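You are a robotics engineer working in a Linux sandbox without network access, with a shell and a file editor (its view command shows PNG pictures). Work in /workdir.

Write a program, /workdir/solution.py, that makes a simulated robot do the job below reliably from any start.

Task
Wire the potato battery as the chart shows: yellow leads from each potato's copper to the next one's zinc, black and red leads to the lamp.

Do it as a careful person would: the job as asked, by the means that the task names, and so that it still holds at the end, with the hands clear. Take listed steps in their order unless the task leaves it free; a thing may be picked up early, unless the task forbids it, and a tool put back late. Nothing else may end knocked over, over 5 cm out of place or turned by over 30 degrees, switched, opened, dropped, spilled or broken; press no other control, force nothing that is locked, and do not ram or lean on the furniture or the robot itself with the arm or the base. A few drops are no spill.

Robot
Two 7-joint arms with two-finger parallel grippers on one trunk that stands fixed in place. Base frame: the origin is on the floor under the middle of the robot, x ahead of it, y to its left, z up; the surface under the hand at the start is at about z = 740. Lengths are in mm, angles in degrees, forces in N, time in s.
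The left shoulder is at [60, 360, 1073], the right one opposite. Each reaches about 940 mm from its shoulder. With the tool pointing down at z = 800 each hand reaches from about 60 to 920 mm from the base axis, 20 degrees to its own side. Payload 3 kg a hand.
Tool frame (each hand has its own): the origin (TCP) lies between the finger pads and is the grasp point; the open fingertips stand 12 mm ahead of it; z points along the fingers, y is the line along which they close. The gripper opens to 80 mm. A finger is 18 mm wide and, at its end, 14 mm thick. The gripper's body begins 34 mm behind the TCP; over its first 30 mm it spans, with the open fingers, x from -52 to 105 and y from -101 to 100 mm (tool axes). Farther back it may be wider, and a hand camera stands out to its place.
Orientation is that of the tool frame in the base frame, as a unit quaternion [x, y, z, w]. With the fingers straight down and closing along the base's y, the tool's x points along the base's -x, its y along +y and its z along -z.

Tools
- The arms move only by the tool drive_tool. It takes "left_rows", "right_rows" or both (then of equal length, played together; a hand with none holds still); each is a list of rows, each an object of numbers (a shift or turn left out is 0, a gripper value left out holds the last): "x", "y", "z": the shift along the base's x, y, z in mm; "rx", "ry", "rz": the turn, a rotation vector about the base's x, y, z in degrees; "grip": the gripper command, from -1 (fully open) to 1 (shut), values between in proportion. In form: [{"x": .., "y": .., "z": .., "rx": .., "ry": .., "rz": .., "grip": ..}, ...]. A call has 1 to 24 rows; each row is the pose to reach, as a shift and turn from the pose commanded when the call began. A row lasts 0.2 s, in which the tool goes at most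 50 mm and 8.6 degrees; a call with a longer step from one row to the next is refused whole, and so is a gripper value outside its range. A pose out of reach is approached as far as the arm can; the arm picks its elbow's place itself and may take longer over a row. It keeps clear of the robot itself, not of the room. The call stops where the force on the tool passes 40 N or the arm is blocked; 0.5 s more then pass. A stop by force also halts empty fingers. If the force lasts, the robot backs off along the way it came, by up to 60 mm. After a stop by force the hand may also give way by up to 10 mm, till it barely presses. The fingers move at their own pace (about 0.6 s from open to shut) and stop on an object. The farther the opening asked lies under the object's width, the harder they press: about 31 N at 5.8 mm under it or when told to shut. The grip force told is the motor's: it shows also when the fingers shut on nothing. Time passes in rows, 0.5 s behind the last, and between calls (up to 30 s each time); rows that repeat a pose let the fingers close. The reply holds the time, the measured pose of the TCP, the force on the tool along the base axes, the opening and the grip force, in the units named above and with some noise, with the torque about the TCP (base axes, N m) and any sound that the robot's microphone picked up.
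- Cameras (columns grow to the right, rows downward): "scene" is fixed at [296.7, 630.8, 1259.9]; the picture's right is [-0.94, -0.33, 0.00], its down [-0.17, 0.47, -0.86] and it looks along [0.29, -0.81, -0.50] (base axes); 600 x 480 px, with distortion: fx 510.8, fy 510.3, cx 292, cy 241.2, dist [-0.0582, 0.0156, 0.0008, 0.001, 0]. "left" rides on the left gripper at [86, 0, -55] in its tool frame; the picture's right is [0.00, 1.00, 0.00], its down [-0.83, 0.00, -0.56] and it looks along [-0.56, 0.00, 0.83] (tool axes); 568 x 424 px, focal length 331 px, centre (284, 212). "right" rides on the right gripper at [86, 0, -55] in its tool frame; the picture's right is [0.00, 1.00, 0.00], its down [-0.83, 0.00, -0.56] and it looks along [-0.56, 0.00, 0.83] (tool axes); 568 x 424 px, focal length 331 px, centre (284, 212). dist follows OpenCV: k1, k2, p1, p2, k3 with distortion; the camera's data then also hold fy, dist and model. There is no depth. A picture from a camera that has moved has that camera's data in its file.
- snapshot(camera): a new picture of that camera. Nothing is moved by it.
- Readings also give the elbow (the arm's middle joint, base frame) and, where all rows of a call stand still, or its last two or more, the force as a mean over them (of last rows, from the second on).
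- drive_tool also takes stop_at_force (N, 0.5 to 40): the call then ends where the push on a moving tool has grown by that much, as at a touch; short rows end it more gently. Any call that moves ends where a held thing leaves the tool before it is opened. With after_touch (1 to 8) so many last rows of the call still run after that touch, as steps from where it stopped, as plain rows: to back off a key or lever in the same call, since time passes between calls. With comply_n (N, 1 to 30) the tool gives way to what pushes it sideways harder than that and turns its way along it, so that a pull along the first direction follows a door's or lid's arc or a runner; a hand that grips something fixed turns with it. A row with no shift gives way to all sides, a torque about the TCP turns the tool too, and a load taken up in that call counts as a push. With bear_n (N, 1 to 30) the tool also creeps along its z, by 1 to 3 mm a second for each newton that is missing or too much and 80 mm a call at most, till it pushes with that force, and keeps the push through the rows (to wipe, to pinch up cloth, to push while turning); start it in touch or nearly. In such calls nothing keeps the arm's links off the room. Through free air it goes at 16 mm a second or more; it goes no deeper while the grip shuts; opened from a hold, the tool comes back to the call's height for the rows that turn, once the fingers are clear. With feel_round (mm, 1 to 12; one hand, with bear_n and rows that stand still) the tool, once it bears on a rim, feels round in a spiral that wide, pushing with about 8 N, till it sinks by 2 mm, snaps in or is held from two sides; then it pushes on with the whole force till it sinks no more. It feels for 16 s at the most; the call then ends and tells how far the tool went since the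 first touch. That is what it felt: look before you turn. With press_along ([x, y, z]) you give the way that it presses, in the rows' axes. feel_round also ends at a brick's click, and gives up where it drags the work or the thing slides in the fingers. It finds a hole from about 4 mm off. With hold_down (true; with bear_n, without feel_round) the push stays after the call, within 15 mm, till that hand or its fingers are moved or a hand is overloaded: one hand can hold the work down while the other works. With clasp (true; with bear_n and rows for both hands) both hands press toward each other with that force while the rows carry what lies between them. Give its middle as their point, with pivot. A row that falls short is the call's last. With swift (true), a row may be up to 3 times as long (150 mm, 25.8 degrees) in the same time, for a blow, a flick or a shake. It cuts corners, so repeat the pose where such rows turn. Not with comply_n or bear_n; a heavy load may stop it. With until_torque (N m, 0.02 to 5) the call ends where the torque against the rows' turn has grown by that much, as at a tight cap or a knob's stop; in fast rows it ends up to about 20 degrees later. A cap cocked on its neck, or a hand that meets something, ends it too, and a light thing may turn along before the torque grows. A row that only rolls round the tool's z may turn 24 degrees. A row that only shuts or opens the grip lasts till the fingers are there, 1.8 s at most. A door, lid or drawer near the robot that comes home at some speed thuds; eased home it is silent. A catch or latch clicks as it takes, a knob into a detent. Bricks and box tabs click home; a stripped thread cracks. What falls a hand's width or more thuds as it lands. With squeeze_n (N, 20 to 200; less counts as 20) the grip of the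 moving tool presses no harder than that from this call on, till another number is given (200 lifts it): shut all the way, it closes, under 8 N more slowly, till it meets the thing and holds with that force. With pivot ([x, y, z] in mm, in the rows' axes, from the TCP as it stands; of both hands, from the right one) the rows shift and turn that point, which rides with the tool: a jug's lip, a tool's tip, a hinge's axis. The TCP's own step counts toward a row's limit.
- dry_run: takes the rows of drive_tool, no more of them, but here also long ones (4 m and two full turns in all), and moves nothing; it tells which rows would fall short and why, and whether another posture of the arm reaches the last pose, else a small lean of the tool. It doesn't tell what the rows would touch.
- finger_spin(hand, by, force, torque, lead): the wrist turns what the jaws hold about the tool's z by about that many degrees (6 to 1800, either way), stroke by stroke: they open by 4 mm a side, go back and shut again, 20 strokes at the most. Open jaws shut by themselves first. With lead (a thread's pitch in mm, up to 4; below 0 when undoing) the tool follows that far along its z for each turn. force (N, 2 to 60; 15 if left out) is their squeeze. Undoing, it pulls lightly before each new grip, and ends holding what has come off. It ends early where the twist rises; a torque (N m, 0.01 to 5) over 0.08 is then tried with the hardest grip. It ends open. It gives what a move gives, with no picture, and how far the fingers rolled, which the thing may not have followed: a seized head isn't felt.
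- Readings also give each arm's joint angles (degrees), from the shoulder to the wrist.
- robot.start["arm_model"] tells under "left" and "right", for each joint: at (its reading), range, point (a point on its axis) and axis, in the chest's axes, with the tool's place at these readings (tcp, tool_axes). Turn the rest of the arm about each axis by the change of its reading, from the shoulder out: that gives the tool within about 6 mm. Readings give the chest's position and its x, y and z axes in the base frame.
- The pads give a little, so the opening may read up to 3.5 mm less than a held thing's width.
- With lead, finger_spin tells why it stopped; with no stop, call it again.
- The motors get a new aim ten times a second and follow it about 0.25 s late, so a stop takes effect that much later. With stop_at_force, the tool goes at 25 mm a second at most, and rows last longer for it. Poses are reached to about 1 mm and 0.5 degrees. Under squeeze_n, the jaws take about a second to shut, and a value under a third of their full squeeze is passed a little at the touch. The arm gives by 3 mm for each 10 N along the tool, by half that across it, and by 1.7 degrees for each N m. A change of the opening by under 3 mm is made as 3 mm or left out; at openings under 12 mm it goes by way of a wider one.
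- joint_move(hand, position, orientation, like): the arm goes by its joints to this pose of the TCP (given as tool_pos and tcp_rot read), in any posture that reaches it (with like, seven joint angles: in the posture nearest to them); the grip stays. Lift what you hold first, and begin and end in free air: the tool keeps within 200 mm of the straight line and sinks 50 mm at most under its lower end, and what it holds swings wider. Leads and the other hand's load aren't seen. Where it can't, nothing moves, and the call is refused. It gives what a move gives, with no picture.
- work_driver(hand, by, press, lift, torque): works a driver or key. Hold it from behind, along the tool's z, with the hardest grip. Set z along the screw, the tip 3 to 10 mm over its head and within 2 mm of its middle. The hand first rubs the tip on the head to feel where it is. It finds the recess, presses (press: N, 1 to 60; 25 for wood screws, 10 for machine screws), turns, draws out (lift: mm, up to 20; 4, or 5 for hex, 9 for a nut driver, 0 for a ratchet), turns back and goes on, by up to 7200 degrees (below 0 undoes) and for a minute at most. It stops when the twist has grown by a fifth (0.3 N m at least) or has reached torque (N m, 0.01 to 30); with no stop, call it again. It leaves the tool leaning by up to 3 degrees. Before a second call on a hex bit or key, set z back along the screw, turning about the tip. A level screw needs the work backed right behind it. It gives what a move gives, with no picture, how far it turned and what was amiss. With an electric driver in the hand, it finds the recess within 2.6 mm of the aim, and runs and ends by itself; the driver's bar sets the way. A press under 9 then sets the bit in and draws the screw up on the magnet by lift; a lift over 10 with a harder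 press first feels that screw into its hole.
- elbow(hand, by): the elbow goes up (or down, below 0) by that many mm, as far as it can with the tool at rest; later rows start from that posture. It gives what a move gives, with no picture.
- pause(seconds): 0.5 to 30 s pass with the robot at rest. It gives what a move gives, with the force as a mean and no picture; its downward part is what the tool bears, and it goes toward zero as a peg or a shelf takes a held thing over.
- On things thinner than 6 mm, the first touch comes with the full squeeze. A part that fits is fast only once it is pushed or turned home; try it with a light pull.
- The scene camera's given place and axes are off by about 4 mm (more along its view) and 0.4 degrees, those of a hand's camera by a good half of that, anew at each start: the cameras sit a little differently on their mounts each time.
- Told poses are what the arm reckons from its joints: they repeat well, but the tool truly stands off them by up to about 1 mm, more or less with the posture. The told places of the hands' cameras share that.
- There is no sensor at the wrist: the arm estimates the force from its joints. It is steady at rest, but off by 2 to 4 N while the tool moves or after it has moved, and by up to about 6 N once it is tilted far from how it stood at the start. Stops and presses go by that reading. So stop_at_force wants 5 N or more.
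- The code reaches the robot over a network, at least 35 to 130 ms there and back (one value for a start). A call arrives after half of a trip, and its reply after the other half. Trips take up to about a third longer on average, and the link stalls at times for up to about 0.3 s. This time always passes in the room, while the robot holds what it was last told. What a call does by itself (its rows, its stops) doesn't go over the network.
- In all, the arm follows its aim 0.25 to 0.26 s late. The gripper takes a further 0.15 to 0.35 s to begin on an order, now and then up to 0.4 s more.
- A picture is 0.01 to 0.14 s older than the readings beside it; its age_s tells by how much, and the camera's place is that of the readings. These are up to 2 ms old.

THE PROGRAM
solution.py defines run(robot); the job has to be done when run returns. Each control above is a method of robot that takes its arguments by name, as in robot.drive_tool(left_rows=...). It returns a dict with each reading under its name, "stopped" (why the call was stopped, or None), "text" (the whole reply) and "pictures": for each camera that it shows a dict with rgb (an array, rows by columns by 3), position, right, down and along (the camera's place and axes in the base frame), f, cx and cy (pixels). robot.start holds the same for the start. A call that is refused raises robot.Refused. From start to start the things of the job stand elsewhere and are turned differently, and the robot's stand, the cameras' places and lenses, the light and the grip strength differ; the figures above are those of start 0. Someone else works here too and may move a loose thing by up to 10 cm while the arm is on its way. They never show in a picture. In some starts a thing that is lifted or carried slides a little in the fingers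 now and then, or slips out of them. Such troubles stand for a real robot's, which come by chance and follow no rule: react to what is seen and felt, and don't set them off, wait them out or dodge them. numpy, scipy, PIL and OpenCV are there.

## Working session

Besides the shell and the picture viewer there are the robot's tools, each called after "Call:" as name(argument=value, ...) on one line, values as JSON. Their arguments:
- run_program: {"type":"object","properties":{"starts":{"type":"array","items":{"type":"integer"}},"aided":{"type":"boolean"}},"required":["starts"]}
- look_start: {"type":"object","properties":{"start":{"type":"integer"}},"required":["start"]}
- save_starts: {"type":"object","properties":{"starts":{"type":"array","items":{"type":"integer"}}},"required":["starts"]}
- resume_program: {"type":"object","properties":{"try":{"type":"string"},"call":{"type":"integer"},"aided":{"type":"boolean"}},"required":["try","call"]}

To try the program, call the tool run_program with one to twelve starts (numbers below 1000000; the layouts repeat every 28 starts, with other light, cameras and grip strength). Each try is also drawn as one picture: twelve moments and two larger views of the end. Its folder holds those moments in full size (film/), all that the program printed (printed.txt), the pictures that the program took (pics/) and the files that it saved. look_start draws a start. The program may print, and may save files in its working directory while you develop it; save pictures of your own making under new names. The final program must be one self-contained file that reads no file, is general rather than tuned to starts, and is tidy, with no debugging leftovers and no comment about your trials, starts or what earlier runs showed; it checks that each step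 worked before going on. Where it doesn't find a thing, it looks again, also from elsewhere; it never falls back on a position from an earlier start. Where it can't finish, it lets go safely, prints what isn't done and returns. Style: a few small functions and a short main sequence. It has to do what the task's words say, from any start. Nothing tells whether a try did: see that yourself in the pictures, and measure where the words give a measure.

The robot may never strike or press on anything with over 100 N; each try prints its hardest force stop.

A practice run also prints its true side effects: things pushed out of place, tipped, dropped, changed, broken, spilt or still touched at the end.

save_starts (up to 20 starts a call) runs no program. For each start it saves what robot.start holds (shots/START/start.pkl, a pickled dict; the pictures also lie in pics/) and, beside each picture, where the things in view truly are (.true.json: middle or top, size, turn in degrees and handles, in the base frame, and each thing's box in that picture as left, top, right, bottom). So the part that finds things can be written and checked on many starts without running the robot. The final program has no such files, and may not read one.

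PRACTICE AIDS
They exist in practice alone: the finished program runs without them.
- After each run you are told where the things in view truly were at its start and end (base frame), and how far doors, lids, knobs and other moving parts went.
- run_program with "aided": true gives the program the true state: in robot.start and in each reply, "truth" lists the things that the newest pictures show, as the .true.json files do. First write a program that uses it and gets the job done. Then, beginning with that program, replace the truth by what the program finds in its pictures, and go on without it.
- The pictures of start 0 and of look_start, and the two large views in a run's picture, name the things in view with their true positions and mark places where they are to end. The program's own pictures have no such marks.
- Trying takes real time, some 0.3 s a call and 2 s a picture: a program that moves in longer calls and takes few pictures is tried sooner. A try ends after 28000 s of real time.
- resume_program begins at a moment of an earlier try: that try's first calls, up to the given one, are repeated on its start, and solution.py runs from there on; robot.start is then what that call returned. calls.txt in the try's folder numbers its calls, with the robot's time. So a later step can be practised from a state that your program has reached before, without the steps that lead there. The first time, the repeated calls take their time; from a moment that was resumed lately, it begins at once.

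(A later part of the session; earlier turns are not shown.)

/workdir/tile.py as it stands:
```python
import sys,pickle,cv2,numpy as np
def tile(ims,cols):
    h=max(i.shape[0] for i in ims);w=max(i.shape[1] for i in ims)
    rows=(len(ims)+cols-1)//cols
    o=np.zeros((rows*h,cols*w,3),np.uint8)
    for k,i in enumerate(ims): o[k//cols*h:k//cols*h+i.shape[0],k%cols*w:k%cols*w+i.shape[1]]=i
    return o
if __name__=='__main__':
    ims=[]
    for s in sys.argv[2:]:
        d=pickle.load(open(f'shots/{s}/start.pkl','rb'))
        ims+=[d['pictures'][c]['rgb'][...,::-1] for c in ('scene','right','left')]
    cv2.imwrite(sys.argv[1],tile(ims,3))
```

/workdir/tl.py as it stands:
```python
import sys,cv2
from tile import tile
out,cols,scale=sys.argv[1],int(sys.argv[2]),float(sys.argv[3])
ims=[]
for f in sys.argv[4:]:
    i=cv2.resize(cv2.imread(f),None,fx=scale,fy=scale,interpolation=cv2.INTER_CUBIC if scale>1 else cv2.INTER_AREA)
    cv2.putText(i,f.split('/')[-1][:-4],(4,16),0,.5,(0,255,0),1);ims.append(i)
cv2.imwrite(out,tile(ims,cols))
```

View /workdir/view/a.png

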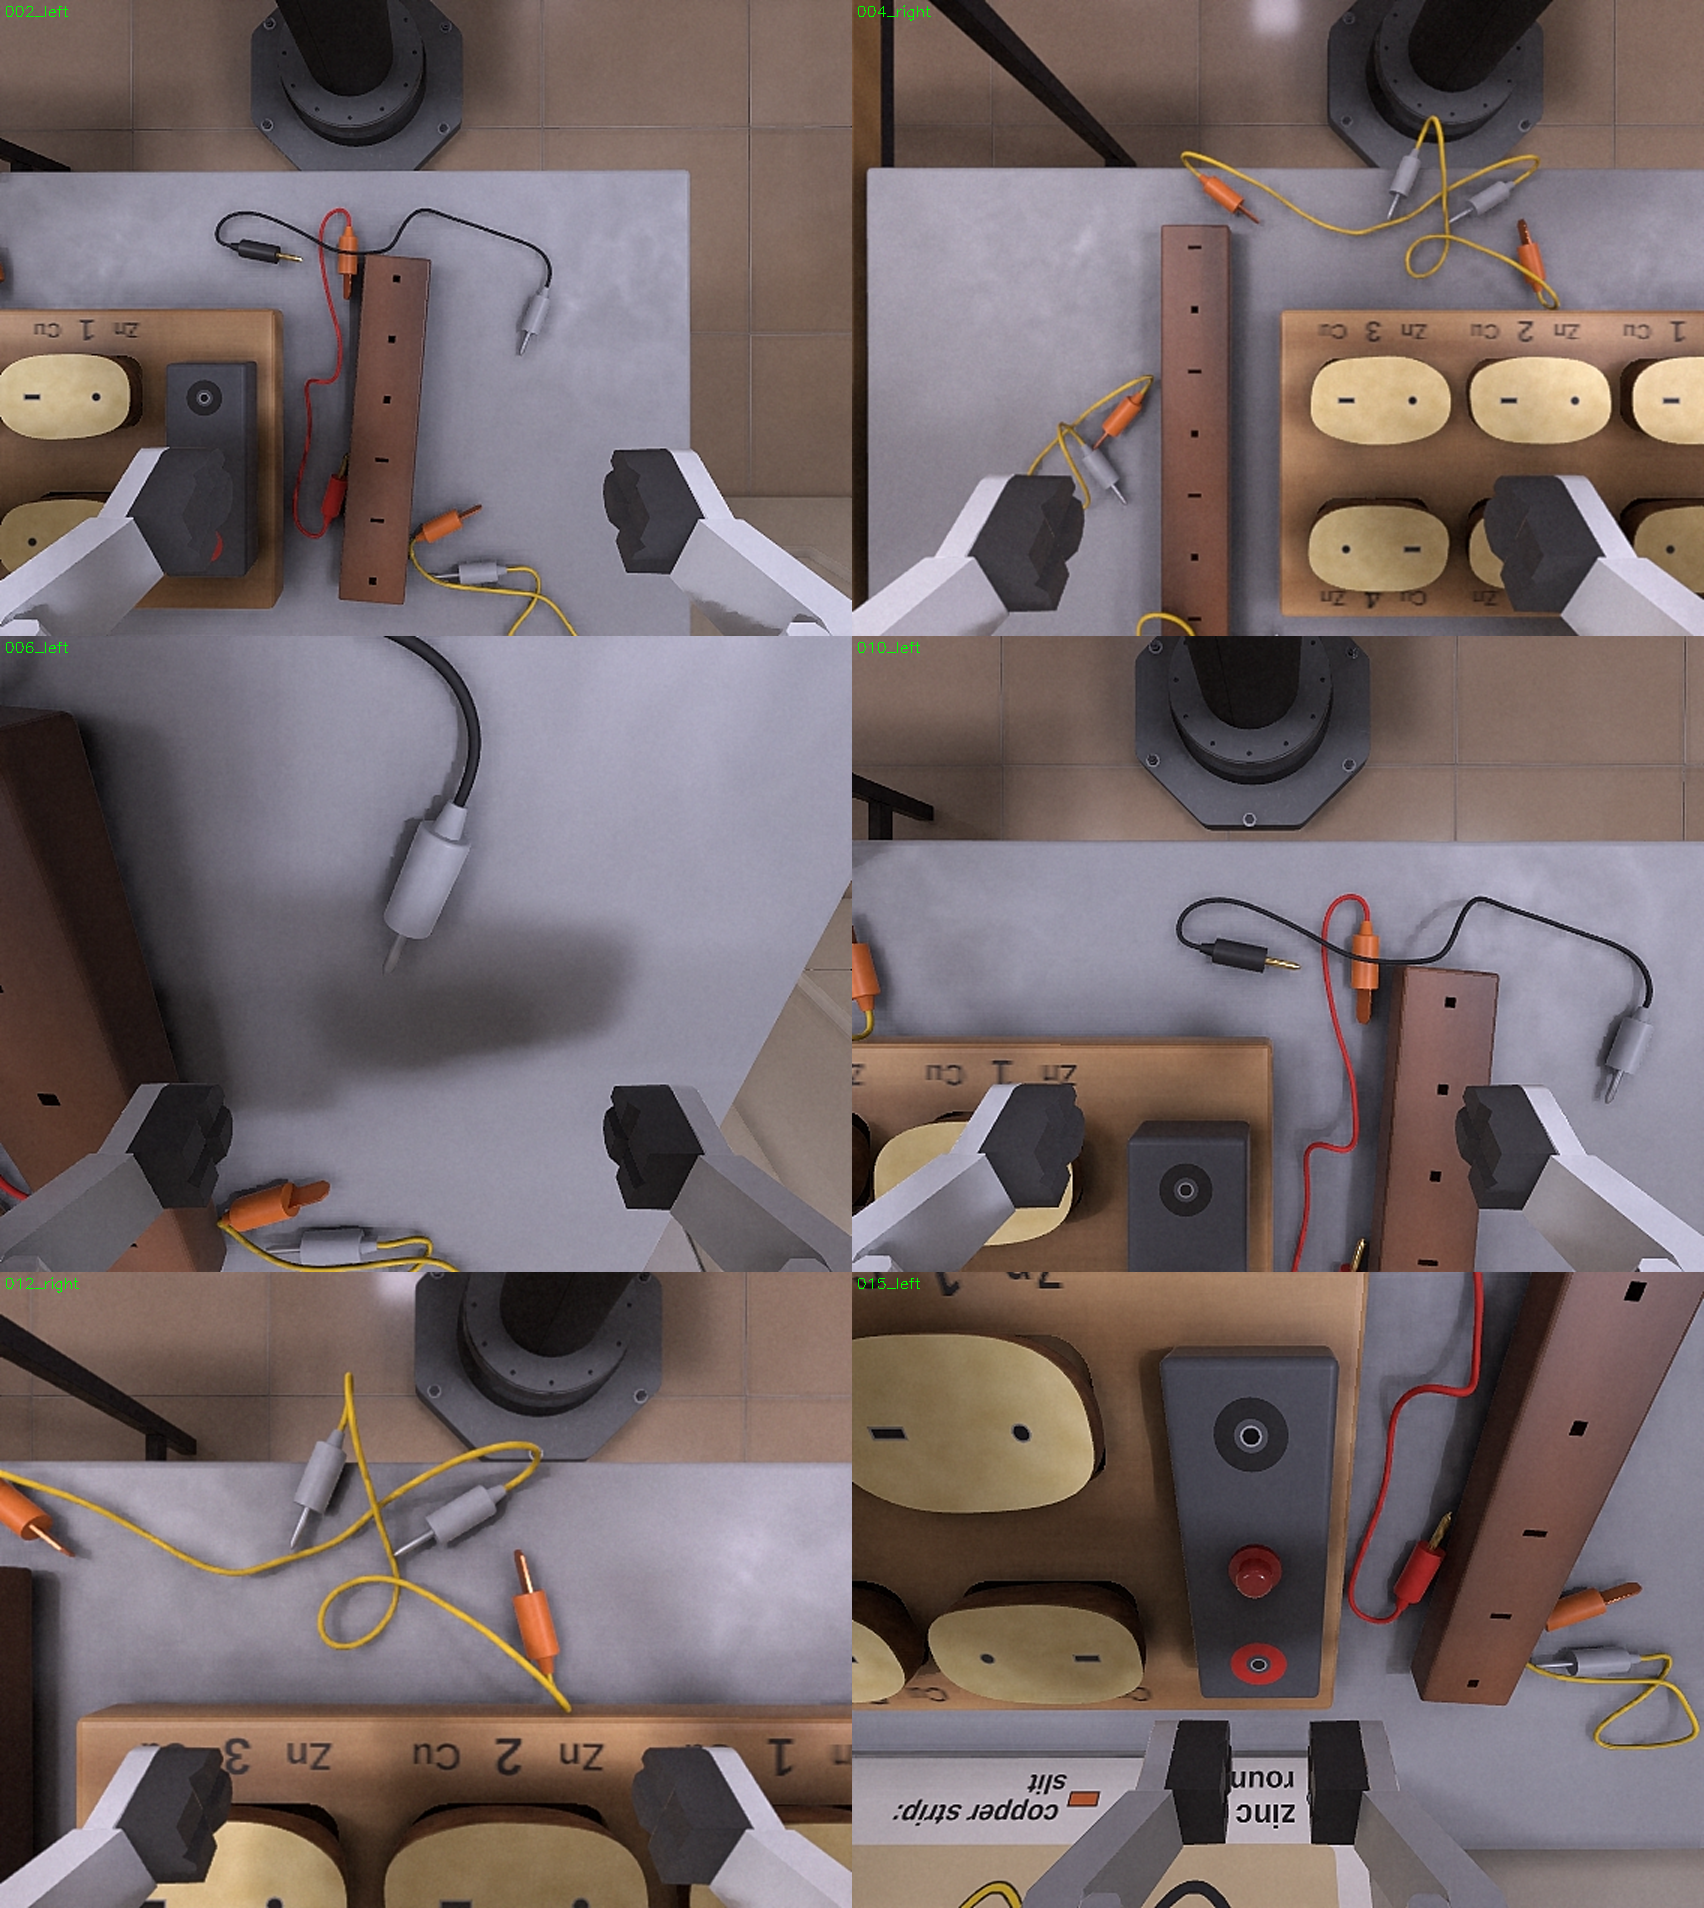

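```bash
cd /workdir; cat > dev.py <<'E'
import numpy as np, time, pickle, os, sys
from scipy.spatial.transform import Rotation as Rot
np.set_printoptions(precision=2,suppress=True,linewidth=150)
DOWN=Rot.from_quat([0,1,0,0])
def unit(v): v=np.asarray(v,float); return v/np.linalg.norm(v)
def frame(z,x):
    z=unit(z); x=unit(np.asarray(x,float)-z*np.dot(x,z)); return Rot.from_matrix(np.c_[x,np.cross(z,x),z])
class Dev:
    def __init__(s,robot):
        s.r=robot; s.o=robot.start; s.st={}
        for h in ('left','right'): s.sync(h)
    def sync(s,h): s.st[h]=[np.array(s.o[h+'_tool_pos']),Rot.from_quat(s.o[h+'_tcp_rot'])]
    def pose(s,h): return np.array(s.o[h+'_tool_pos']),Rot.from_quat(s.o[h+'_tcp_rot'])
    def rep(s,h,tag=''):
        o=s.o; print(tag,h,'t',o['t'],o['stopped'],o[h+'_tool_pos'],'F',o[h+'_contact_force'],'w',o[h+'_grip_width'],o[h+'_grasp_force'],'q',o[h+'_joint angles'],[l for l in o['text'].split('\n') if 'sound' in l or 'short' in l])
    def go(s,h,p=None,R=None,grip=None,step=40,**kw):
        p0,R0=s.st[h]; p=p0 if p is None else np.array(p,float); R=R0 if R is None else R
        d=p-p0; r=np.degrees((R*R0.inv()).as_rotvec())
        n=min(24,int(max(np.linalg.norm(d)/step,np.linalg.norm(r)/8))+1)
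        rows=[dict(zip(('x','y','z','rx','ry','rz'),map(float,np.r_[d,r]*k/n))) for k in range(1,n+1)]
        if grip is not None: rows[0]['grip']=1-grip/40
        s.o=s.r.drive_tool(**{h+'_rows':rows},**kw); s.st[h]=[p,R]
        pm,Rm=s.pose(h); e=np.linalg.norm(pm-p); a=np.degrees((Rm*R.inv()).magnitude())
        s.rep(h,'go e=%.1f a=%.1f'%(e,a))
        if s.o['stopped'] or e>4 or a>3: print(s.o['text'][:300] if s.o['stopped'] else s.o['text'][-400:]); s.sync(h)
        return s.o
    def jm(s,h,p,R,**kw):
        try: s.o=s.r.joint_move(hand=h,position=list(map(float,p)),orientation=list(map(float,R.as_quat())),**kw); s.st[h]=[np.array(p,float),R]; s.rep(h,'jm')
        except s.r.Refused as e: print('refused',e)
    def grip(s,h,w,**kw): return s.go(h,grip=w,**kw)
    def wait(s,t): s.o=s.r.pause(seconds=t)
    def snap(s,c): return s.r.snapshot(camera=c)['pictures'][c]
E
cat > solution.py <<'E'
import sys; sys.path.insert(0,'/workdir')
from dev import *
def run(robot):
    D=Dev(robot)
    # black lamp plug
    c=np.array([465,39,746.5]); d=np.array([np.sin(np.radians(12)),np.cos(np.radians(12)),0])
    R=frame([0,0,-1],d)
    p=c+d*4
    D.go('left',p+[0,0,70],R,grip=30); D.snap('left')
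    D.go('left',p+[0,0,10]); D.snap('left')
    D.go('left',p+[0,0,0],stop_at_force=6); D.wait(1); D.rep('left')
    D.sync('left'); D.go('left',D.st['left'][0]+[0,0,2])
    D.grip('left',0); D.snap('left')
    D.go('left',[465,45,950],step=20); D.snap('left'); D.snap('scene')
    D.go('left',[465,45,1150],step=20); D.snap('left'); D.snap('scene')
    D.go('right',[440,-250,1000],frame([0,1,-.01],[0,0,1]))
    for i in range(3): D.snap('right')
    D.go('right',[440,-200,900],frame([0,1,-.3],[0,0,1]))
    for i in range(8): D.snap('right'); D.wait(.5)
    D.go('right',[440,-200,1200],frame([0,1,.3],[0,0,1])); D.snap('right')
E
```

```text
(no output)
```

Call:
run_program(starts=[0])

```text
start 0: the program ran to its end; ended at 30 s after 38 calls; force stops 1, the hardest at 67 N; side effects: none; picture: runs/006_start0/film.png
truly, at the start (base frame, mm): black lead middle [454.0, 121.0, 748.0]; black lamp plug middle [465.0, 39.0, 746.0], turned -12.0 degrees; zinc nail plug middle [514.0, 225.0, 746.0], turned 71.0 degrees; red lead middle [550.0, 76.0, 746.0]; red lamp plug middle [630.0, 88.0, 746.0], turned 73.0 degrees; copper strip plug middle [473.0, 96.0, 746.0], turned 88.0 degrees; yellow lead middle [716.0, 210.0, 746.0]; copper strip plug middle [654.0, 167.0, 746.0], turned 6.0 degrees; zinc nail plug middle [690.0, 181.0, 746.0], turned -176.0 degrees; yellow lead middle [424.0, -277.0, 753.0]; copper strip plug middle [430.0, -364.0, 746.0], turned 142.0 degrees; zinc nail plug middle [432.0, -193.0, 747.0], turned -157.0 degrees; yellow lead middle [451.0, -207.0, 755.0]; copper strip plug middle [468.0, -159.0, 746.0], turned 104.0 degrees; zinc nail plug middle [419.0, -246.0, 746.0], turned -113.0 degrees; yellow lead middle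 [596.0, -464.0, 755.0]
truly, at the end (base frame, mm): black lead middle [453.0, 121.0, 748.0]; black lamp plug middle [465.0, 40.0, 746.0], turned -12.0 degrees; zinc nail plug middle [514.0, 226.0, 746.0], turned 71.0 degrees; red lead middle [550.0, 76.0, 746.0]; red lamp plug middle [630.0, 88.0, 746.0], turned 73.0 degrees; copper strip plug middle [473.0, 96.0, 746.0], turned 88.0 degrees; yellow lead middle [716.0, 210.0, 746.0]; copper strip plug middle [654.0, 167.0, 746.0], turned 6.0 degrees; zinc nail plug middle [690.0, 181.0, 746.0], turned -176.0 degrees; yellow lead middle [424.0, -277.0, 753.0]; copper strip plug middle [430.0, -364.0, 746.0], turned 142.0 degrees; zinc nail plug middle [432.0, -193.0, 747.0], turned -157.0 degrees; yellow lead middle [451.0, -207.0, 755.0]; copper strip plug middle [468.0, -159.0, 746.0], turned 104.0 degrees; zinc nail plug middle [419.0, -246.0, 746.0], turned -113.0 degrees; yellow lead middle [596.0, -464.0, 755.0]
; the commanded pose is now the measured one [465.3, 42.6, 757.9] F [0.0, -0.5, -0.6] w 30.0 0.1 q [29.6, 30.5, 6.9, 131.8, -11.1, 18.1, -55.7] []
t: 4.4
left_tool_pos: [465.3, 42.6, 757.9]
left_tcp_rot: [0.776, 0.631, 0.0, 0.001]
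left_contact_force: [0.0, -0.5, -0.6]
left_torque: [-0.05, -0.06, 0.03]
left_grip_width: 30.0
left_grasp_force: 0.1
left_joint angles: [29.6, 30.5, 6.9, 131.8, -11.1, 18.1, -55.7]
left_elbow: [255.9, 237.2, 1303.9]
r
go e=10.4 a=0.2 left t 5.4 stopped in row 1 (left hand): the force on the tool changed by as much as was asked; the commanded pose now lies on the row's line, as far along as the tool got [465.9, 42.5, 756.9] F [0.1, 0.2, 0.4] w 30.0 0.1 q [29.4, 30.7, 7.0, 131.5, -11.1, 18.4, -55.7] []
t: 5.4
left_tool_pos: [465.9, 42.5, 756.9]
left_tcp_rot: [0.775, 0.631, -0.001, 0.0]
left_contact_force: [0.1, 0.2, 0.4]
left_torque: [-0.16, -0.19, 0.05]
left_grip_width: 30.0
left_grasp_force: 0.1
left_joint angles: [29.4, 30.7, 7.0, 131.5, -11.1, 18.4, -55.7]
left_elbow: [256.9, 237.1, 1303.0]
ri
 left t 7.0 None [465.8, 42.5, 757.0] F [0.1, 0.1, 0.7] w 30.0 0.1 q [29.4, 30.7, 7.0, 131.5, -11.1, 18.4, -55.7] []
go e=0.1 a=0.2 left t 7.7 None [465.9, 42.6, 759.0] F [0.2, 0.0, -1.7] w 30.0 0.0 q [29.2, 30.3, 7.2, 131.5, -11.0, 18.9, -55.9] []
go e=0.1 a=0.2 left t 8.9 None [465.9, 42.6, 759.0] F [0.0, -0.1, -1.6] w 11.8 31.5 q [29.2, 30.3, 7.2, 131.5, -11.0, 18.9, -55.9] []
go e=157.9 a=0.2 left t 9.8 stopped in row 2 (left hand): the held thing left the tool; the commanded pose is now the measured one [465.2, 42.8, 792.1] F [-0.8, 0.0, -0.1] w 0.0 24.6 q [27.8, 25.2, 9.0, 133.1, -9.7, 22.5, -56.8] []
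t: 9.8
left_tool_pos: [465.2, 42.8, 792.1]
left_tcp_rot: [0.776, 0.631, -0.002, -0.002]
left_contact_force: [-0.8, 0.0, -0.1]
left_torque: [0.02, -0.07, -0.13]
left_grip_width: 0.0
left_grasp_force: 24.6
left_joint angles: [27.8, 25.2, 9.0, 133.1, -9.7, 22.5, -56.8]
left_elbow: [237.9, 251.1, 1323.9
go e=0.6 a=0.0 left t 14.1 None [464.5, 45.3, 1150.2] F [-1.5, -1.8, -1.8] w 0.0 24.7 q [23.3, -8.8, 13.6, 116.6, 2.3, 72.3, -65.7] []
go e=0.4 a=0.3 right t 17.7 None [440.1, -250.3, 1000.3] F [1.6, -2.5, -4.1] w 79.9 0.1 q [-9.3, 3.8, -6.6, 148.6, 75.8, 97.3, 26.3] []
go e=0.6 a=0.4 right t 19.0 None [440.5, -200.2, 900.2] F [-1.5, -2.8, -1.7] w 79.9 0.0 q [-1.8, 10.2, -0.6, 149.4, 82.1, 75.4, 20.7] []
go e=0.7 a=0.2 right t 30.1 None [439.3, -199.9, 1200.0] F [1.1, -3.4, -2.9] w 79.9 0.1 q [-3.9, -18.0, -5.7, 151.1, 94.9, 106.8, 49.2] []
```

```bash
cd /workdir/runs/006_start0; head -c 1500 printed.txt; cat calls.txt | cut -c1-150 | head -20; ls pics/*.png film; cd pics;  python3 ../../../tl.py ../../../view/a.png 3 1 002_left.png 004_left.png ../film/0[23]*.* $(ls *_right.png | sed -n '2p;$p')
```

```text
go e=0.8 a=0.3 left t 3.2 None [466.1, 42.3, 816.9] F [-1.5, -0.2, 1.1] w 30.0 0.1 q [27.6, 21.6, 9.6, 133.6, -7.9, 25.5, -58.4] []
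go e=1.5 a=0.3 left t 4.4 stopped in row 2 (left hand): the force on the tool passed its limit at 67 N (the readings are from after the stop); the commanded pose is now the measured one [465.3, 42.6, 757.9] F [0.0, -0.5, -0.6] w 30.0 0.1 q [29.6, 30.5, 6.9, 131.8, -11.1, 18.1, -55.7] []
t: 4.4
left_tool_pos: [465.3, 42.6, 757.9]
left_tcp_rot: [0.776, 0.631, 0.0, 0.001]
left_contact_force: [0.0, -0.5, -0.6]
left_torque: [-0.05, -0.06, 0.03]
left_grip_width: 30.0
left_grasp_force: 0.1
left_joint angles: [29.6, 30.5, 6.9, 131.8, -11.1, 18.1, -55.7]
left_elbow: [255.9, 237.2, 1303.9]
r
go e=10.4 a=0.2 left t 5.4 stopped in row 1 (left hand): the force on the tool changed by as much as was asked; the commanded pose now lies on the row's line, as far along as the tool got [465.9, 42.5, 756.9] F [0.1, 0.2, 0.4] w 30.0 0.1 q [29.4, 30.7, 7.0, 131.5, -11.1, 18.4, -55.7] []
t: 5.4
left_tool_pos: [465.9, 42.5, 756.9]
left_tcp_rot: [0.775, 0.631, -0.001, 0.0]
left_contact_force: [0.1, 0.2, 0.4]
left_torque: [-0.16, -0.19, 0.05]
left_grip_width: 30.0
left_grasp_force: 0.1
left_joint angles: [29.4, 30.7, 7.0, 131.5, -11.1, 18.4, -55.7]
left_elbow: [256.9, 237.1, 1303.0]
ri
 left t 7.0 None [465.8, 42.5, 757.0] F [0.1, 0.1, 0.7] w 30.0 0.1 q [29.4, 30.7, 7.0, 131.5, -11.1, 18.4, -55.7] []
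go e=0.1 a=0.2 left t 7.7 None [465.9, 42.6, 759.0] F [0.2, 0.0, -1.7] w 1 3.2 s drive_tool
2 3.2 s snapshot
3 4.4 s drive_tool
4 4.5 s snapshot
5 5.4 s drive_tool
6 7.0 s pause
7 7.7 s drive_tool
8 8.9 s drive_tool
9 8.9 s snapshot
10 9.8 s drive_tool
11 9.8 s snapshot
12 9.9 s snapshot
13 14.1 s drive_tool
14 14.1 s snapshot
15 14.2 s snapshot
16 17.7 s drive_tool
17 17.8 s snapshot
18 17.8 s snapshot
19 17.9 s snapshot
20 19.0 s drive_tool
pics/000_left.png
pics/000_right.png
pics/000_scene.png
pics/002_left.png
pics/004_left.png
pics/010_left.png
pics/012_left.png
pics/013_scene.png
pics/015_left.png
pics/016_scene.png
pics/018_right.png
pics/019_right.png
pics/020_right.png
pics/022_right.png
pics/025_right.png
pics/027_right.png
pics/029_right.png
pics/031_right.png
pics/033_right.png
pics/036_right.png
pics/038_right.png
pics/041_right.png

film:
00_0s.png
01_5s.png
02_5s.png
03_10s.png
04_10s.png
05_14s.png
06_14s.png
07_20s.png
08_20s.png
09_26s.png
10_26s.png
11_30s.png
```

View /workdir/view/a.png

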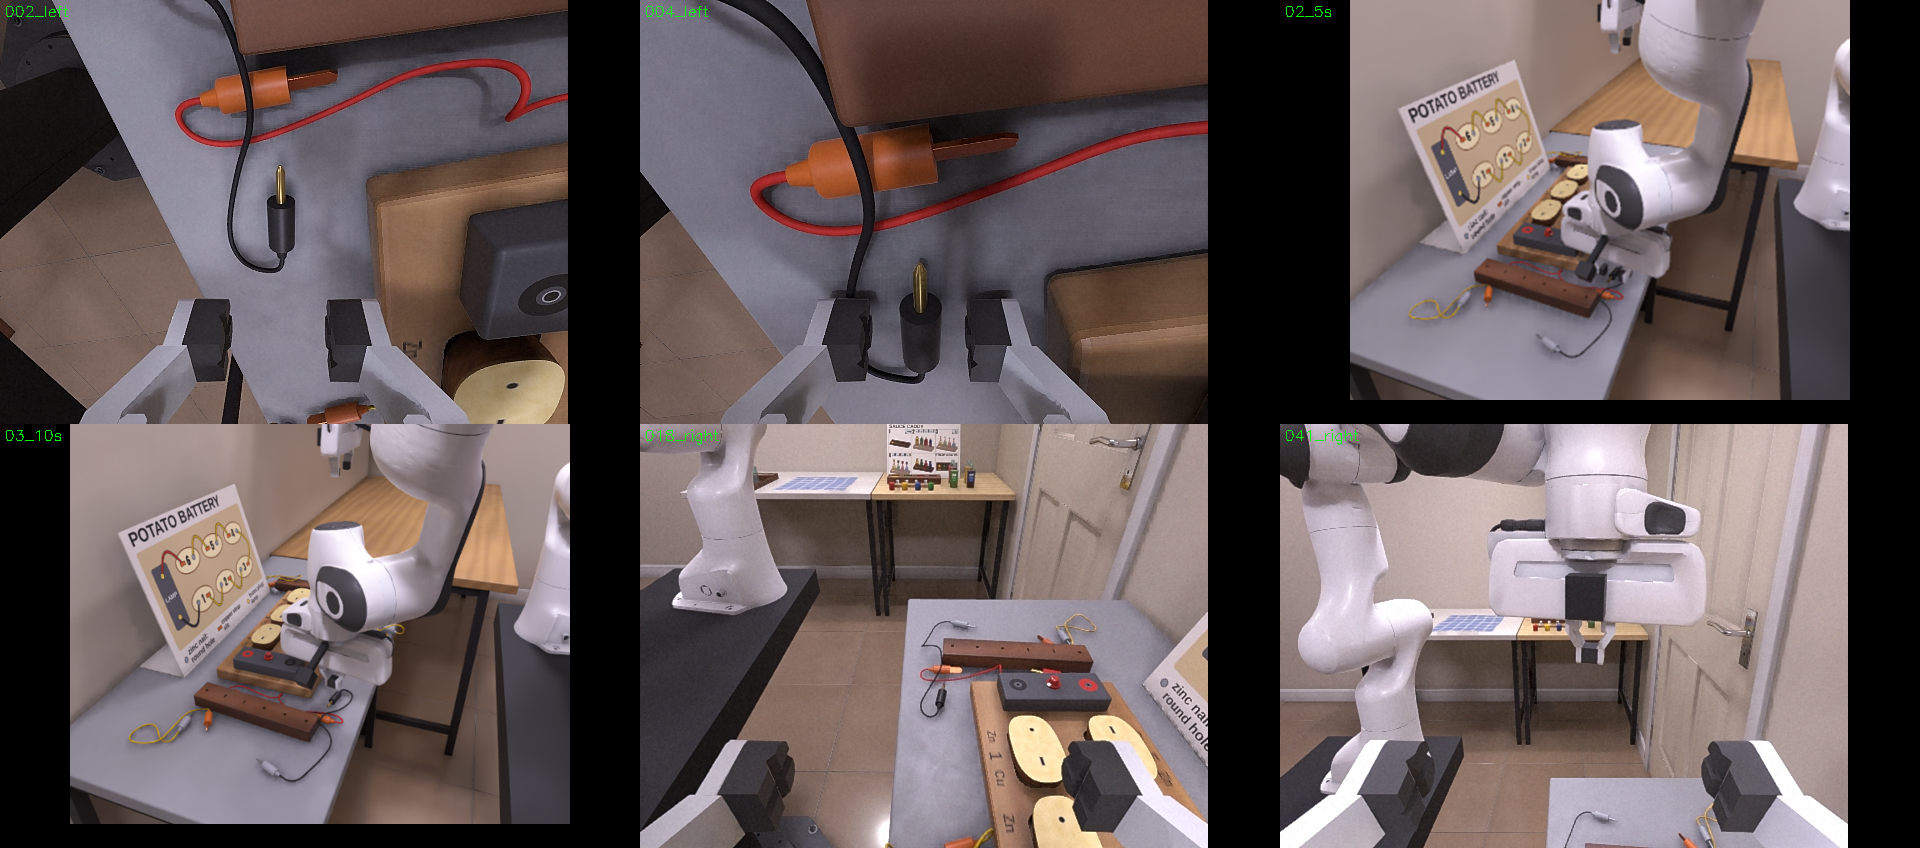

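```bash
cd /workdir; cat > solution.py <<'E'
import sys; sys.path.insert(0,'/workdir')
from dev import *
def run(robot):
    D=Dev(robot)
    D.go('left',[480,100,1080],frame([0,0,-1],[-1,0,0]),grip=20)
    D.go('right',[480,-140,1110],frame([0,1,.67],[0,0,1])); D.snap('right')
    D.go('left',R=frame([0,0,-1],[0,1,0])); D.snap('right')
    D.go('left',R=frame([0,0,-1],[-1,0,0]))
    D.go('left',[480,130,1080],R=frame([0,0,-1],[0,-1,0])); D.snap('right')
    D.go('left',R=frame([0,0,-1],[-1,0,0]))
    D.go('right',[440,-250,1000],frame([0,1,0],[0,0,1]))
    c=np.array([514,225,746.5]); d=np.array([np.sin(np.radians(71)),-np.cos(np.radians(71)),0])
    R=frame([0,0,-1],-d)
    p=c+d*0
    D.go('left',p+[0,0,70],R,grip=30); D.snap('left')
    D.go('left',p+[0,0,15],step=20); D.snap('left')
    D.go('left',p+[0,0,0],stop_at_force=6); D.wait(1); D.rep('left')
    D.sync('left'); D.go('left',D.st['left'][0]+[0,0,1])
    D.grip('left',0); D.snap('left')
    D.go('left',[500,200,950],step=20); D.snap('left'); D.snap('scene')
    D.go('left',[480,100,1150],step=20); D.snap('left'); D.snap('scene')
    for i in range(3): D.snap('right')
    D.go('right',[480,-100,900],frame([0,1,-.3],[0,0,1]))
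    for i in range(8): D.snap('right'); D.wait(.5)
E
```

```text
(no output)
```

Call:
run_program(starts=[0])

```text
start 0: the program ran to its end; ended at 44 s after 45 calls; force stops 1, the hardest at 40 N; side effects: pb lead black00 b is still touched; picture: runs/007_start0/film.png
truly, at the start (base frame, mm): black lead middle [454.0, 121.0, 748.0]; black lamp plug middle [465.0, 39.0, 746.0], turned -12.0 degrees; zinc nail plug middle [514.0, 225.0, 746.0], turned 71.0 degrees; red lead middle [550.0, 76.0, 746.0]; red lamp plug middle [630.0, 88.0, 746.0], turned 73.0 degrees; copper strip plug middle [473.0, 96.0, 746.0], turned 88.0 degrees; yellow lead middle [716.0, 210.0, 746.0]; copper strip plug middle [654.0, 167.0, 746.0], turned 6.0 degrees; zinc nail plug middle [690.0, 181.0, 746.0], turned -176.0 degrees; yellow lead middle [424.0, -277.0, 753.0]; copper strip plug middle [430.0, -364.0, 746.0], turned 142.0 degrees; zinc nail plug middle [432.0, -193.0, 747.0], turned -157.0 degrees; yellow lead middle [451.0, -207.0, 755.0]; copper strip plug middle [468.0, -159.0, 746.0], turned 104.0 degrees; zinc nail plug middle [419.0, -246.0, 746.0], turned -113.0 degrees; yellow lead middle [596.0, -464.0, 755.0]
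truly, at the end (base frame, mm): black lead middle [439.0, 106.0, 997.0]; black lamp plug middle [439.0, 98.0, 817.0], turned 150.0 degrees; zinc nail plug middle [480.0, 100.0, 1143.0], turned 73.0 degrees; red lead middle [550.0, 76.0, 746.0]; red lamp plug middle [630.0, 88.0, 747.0], turned 73.0 degrees; copper strip plug middle [473.0, 96.0, 747.0], turned 88.0 degrees; yellow lead middle [716.0, 210.0, 746.0]; copper strip plug middle [654.0, 167.0, 746.0], turned 6.0 degrees; zinc nail plug middle [690.0, 181.0, 746.0], turned -176.0 degrees; yellow lead middle [424.0, -277.0, 753.0]; copper strip plug middle [430.0, -364.0, 746.0], turned 142.0 degrees; zinc nail plug middle [432.0, -193.0, 747.0], turned -157.0 degrees; yellow lead middle [451.0, -207.0, 755.0]; copper strip plug middle [468.0, -159.0, 746.0], turned 104.0 degrees; zinc nail plug middle [419.0, -246.0, 746.0], turned -113.0 degrees; yellow lead middle [596.0, -464.0, 755.0]
7.3, -9.4, 4.2, 127.9, 1.1, 61.7, 30.7] []
go e=0.4 a=0.2 right t 5.3 None [479.8, -139.8, 1109.7] F [-0.4, -5.2, -2.4] w 79.9 0.1 q [-5.0, 10.3, 5.9, 144.2, 106.0, 119.0, 29.4] []
go e=0.1 a=0.4 left t 8.3 None [480.1, 100.0, 1080.1] F [-1.2, 0.1, 1.2] w 19.9 0.0 q [32.6, -9.4, -0.9, 127.9, -0.1, 61.7, -58.4] []
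go e=0.6 a=0.3 left t 11.3 None [480.4, 100.2, 1080.4] F [-0.5, -0.2, 0.1] w 19.9 0.2 q [25.4, -9.6, 6.1, 128.1, 1.3, 61.3, 30.7] []
go e=1.2 a=0.1 left t 14.3 None [479.6, 130.6, 1079.1] F [-1.3, -1.6, -0.2] w 19.9 0.1 q [15.9, -12.4, 12.1, 131.0, 2.9, 61.2, 116.5] []
go e=0.5 a=0.3 left t 17.3 None [480.4, 129.8, 1080.3] F [-0.7, 0.1, 0.0] w 19.9 0.0 q [27.0, -12.1, 1.5, 130.8, 0.6, 61.3, 28.2] []
go e=0.7 a=0.2 right t 18.9 None [439.9, -250.6, 1000.4] F [-1.7, -3.1, -2.3] w 79.9 0.1 q [-11.5, 4.0, -4.5, 148.7, 76.1, 97.4, 26.4] []
go e=1.2 a=0.2 left t 21.2 None [514.4, 225.9, 815.8] F [-0.4, 0.1, 0.5] w 30.0 0.1 q [19.5, 16.9, -2.7, 142.1, 1.8, 21.0, -3.8] []
go e=0.5 a=0.2 left t 22.4 None [513.7, 224.6, 761.4] F [-0.2, 0.3, 2.1] w 30.0 0.1 q [18.8, 26.0, -1.7, 140.0, 2.6, 13.9, -4.2] []
go e=5.6 a=0.2 left t 23.8 stopped in row 1 (left hand): the force on the tool passed its limit at 40 N (the readings are from after the stop); the commanded pose is now the measured one [513.8, 224.6, 752.1] F [-1.4, -0.7, 1.0] w 30.0 0.0 q [18.6, 27.5, -1.5, 139.6, 2.7, 12.9, -4.3] []
t: 23.8
left_tool_pos: [513.8, 224.6, 752.1]
left_tcp_rot: [0.165, 0.986, 0.001, 0.001]
left_contact_force: [-1.4, -0.7, 1.0]
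left_torque: [-0.13, -0.19, -0.12]
left_grip_width: 30.0
left_grasp_force: 0.0
left_joint angles: [18.6, 27.5, -1.5, 139.6, 2.7, 12.9, -4.3]
left_elbow: [268.0, 291.9, 1315.0
 left t 25.4 None [513.6, 224.6, 752.1] F [-1.4, -0.6, 1.1] w 30.0 0.1 q [18.7, 27.5, -1.5, 139.6, 2.6, 12.8, -4.2] []
go e=0.3 a=0.0 left t 26.1 None [513.7, 224.7, 753.4] F [-1.3, -0.5, 0.4] w 30.0 0.1 q [18.7, 27.4, -1.5, 139.7, 2.6, 12.9, -4.2] []
go e=0.3 a=0.0 left t 27.3 None [513.7, 224.7, 753.4] F [-1.4, -0.5, 0.4] w 12.0 31.0 q [18.7, 27.3, -1.5, 139.7, 2.6, 12.9, -4.2] []
go e=0.7 a=0.0 left t 29.9 None [499.6, 200.2, 950.6] F [-0.3, -0.5, -0.7] w 12.0 30.8 q [21.7, -3.1, -1.7, 142.1, -0.3, 41.0, 1.3] []
go e=0.9 a=0.0 left t 32.9 None [479.7, 99.4, 1150.6] F [-0.1, -0.5, -1.6] w 12.0 31.3 q [26.0, -12.0, 5.5, 120.2, 1.0, 71.7, 12.0] []
go e=0.9 a=0.4 right t 34.7 None [479.6, -100.8, 899.8] F [-0.9, -3.3, -3.3] w 79.9 0.0 q [4.1, 15.8, 8.3, 140.9, 93.3, 68.1, 24.1] []
```

```bash
cd /workdir/runs/007_start0/pics; ls *.png | tr '\n' ' '; R=($(ls *_right.png)); L=($(ls *_left.png)); python3 ../../../tl.py ../../../view/a.png 3 1.1 ${R[1]} ${R[2]} ${R[3]} ${L[3]} ${L[5]} ${R[4]} ${R[7]} ${R[8]} ${R[14]}
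```

```text
000_left.png 000_right.png 000_scene.png 004_right.png 006_right.png 010_right.png 015_left.png 018_left.png 023_left.png 026_left.png 027_scene.png 029_left.png 030_scene.png 031_right.png 032_right.png 033_right.png 035_right.png 037_right.png 039_right.png 041_right.png 044_right.png 046_right.png 048_right.png 050_right.png 
```

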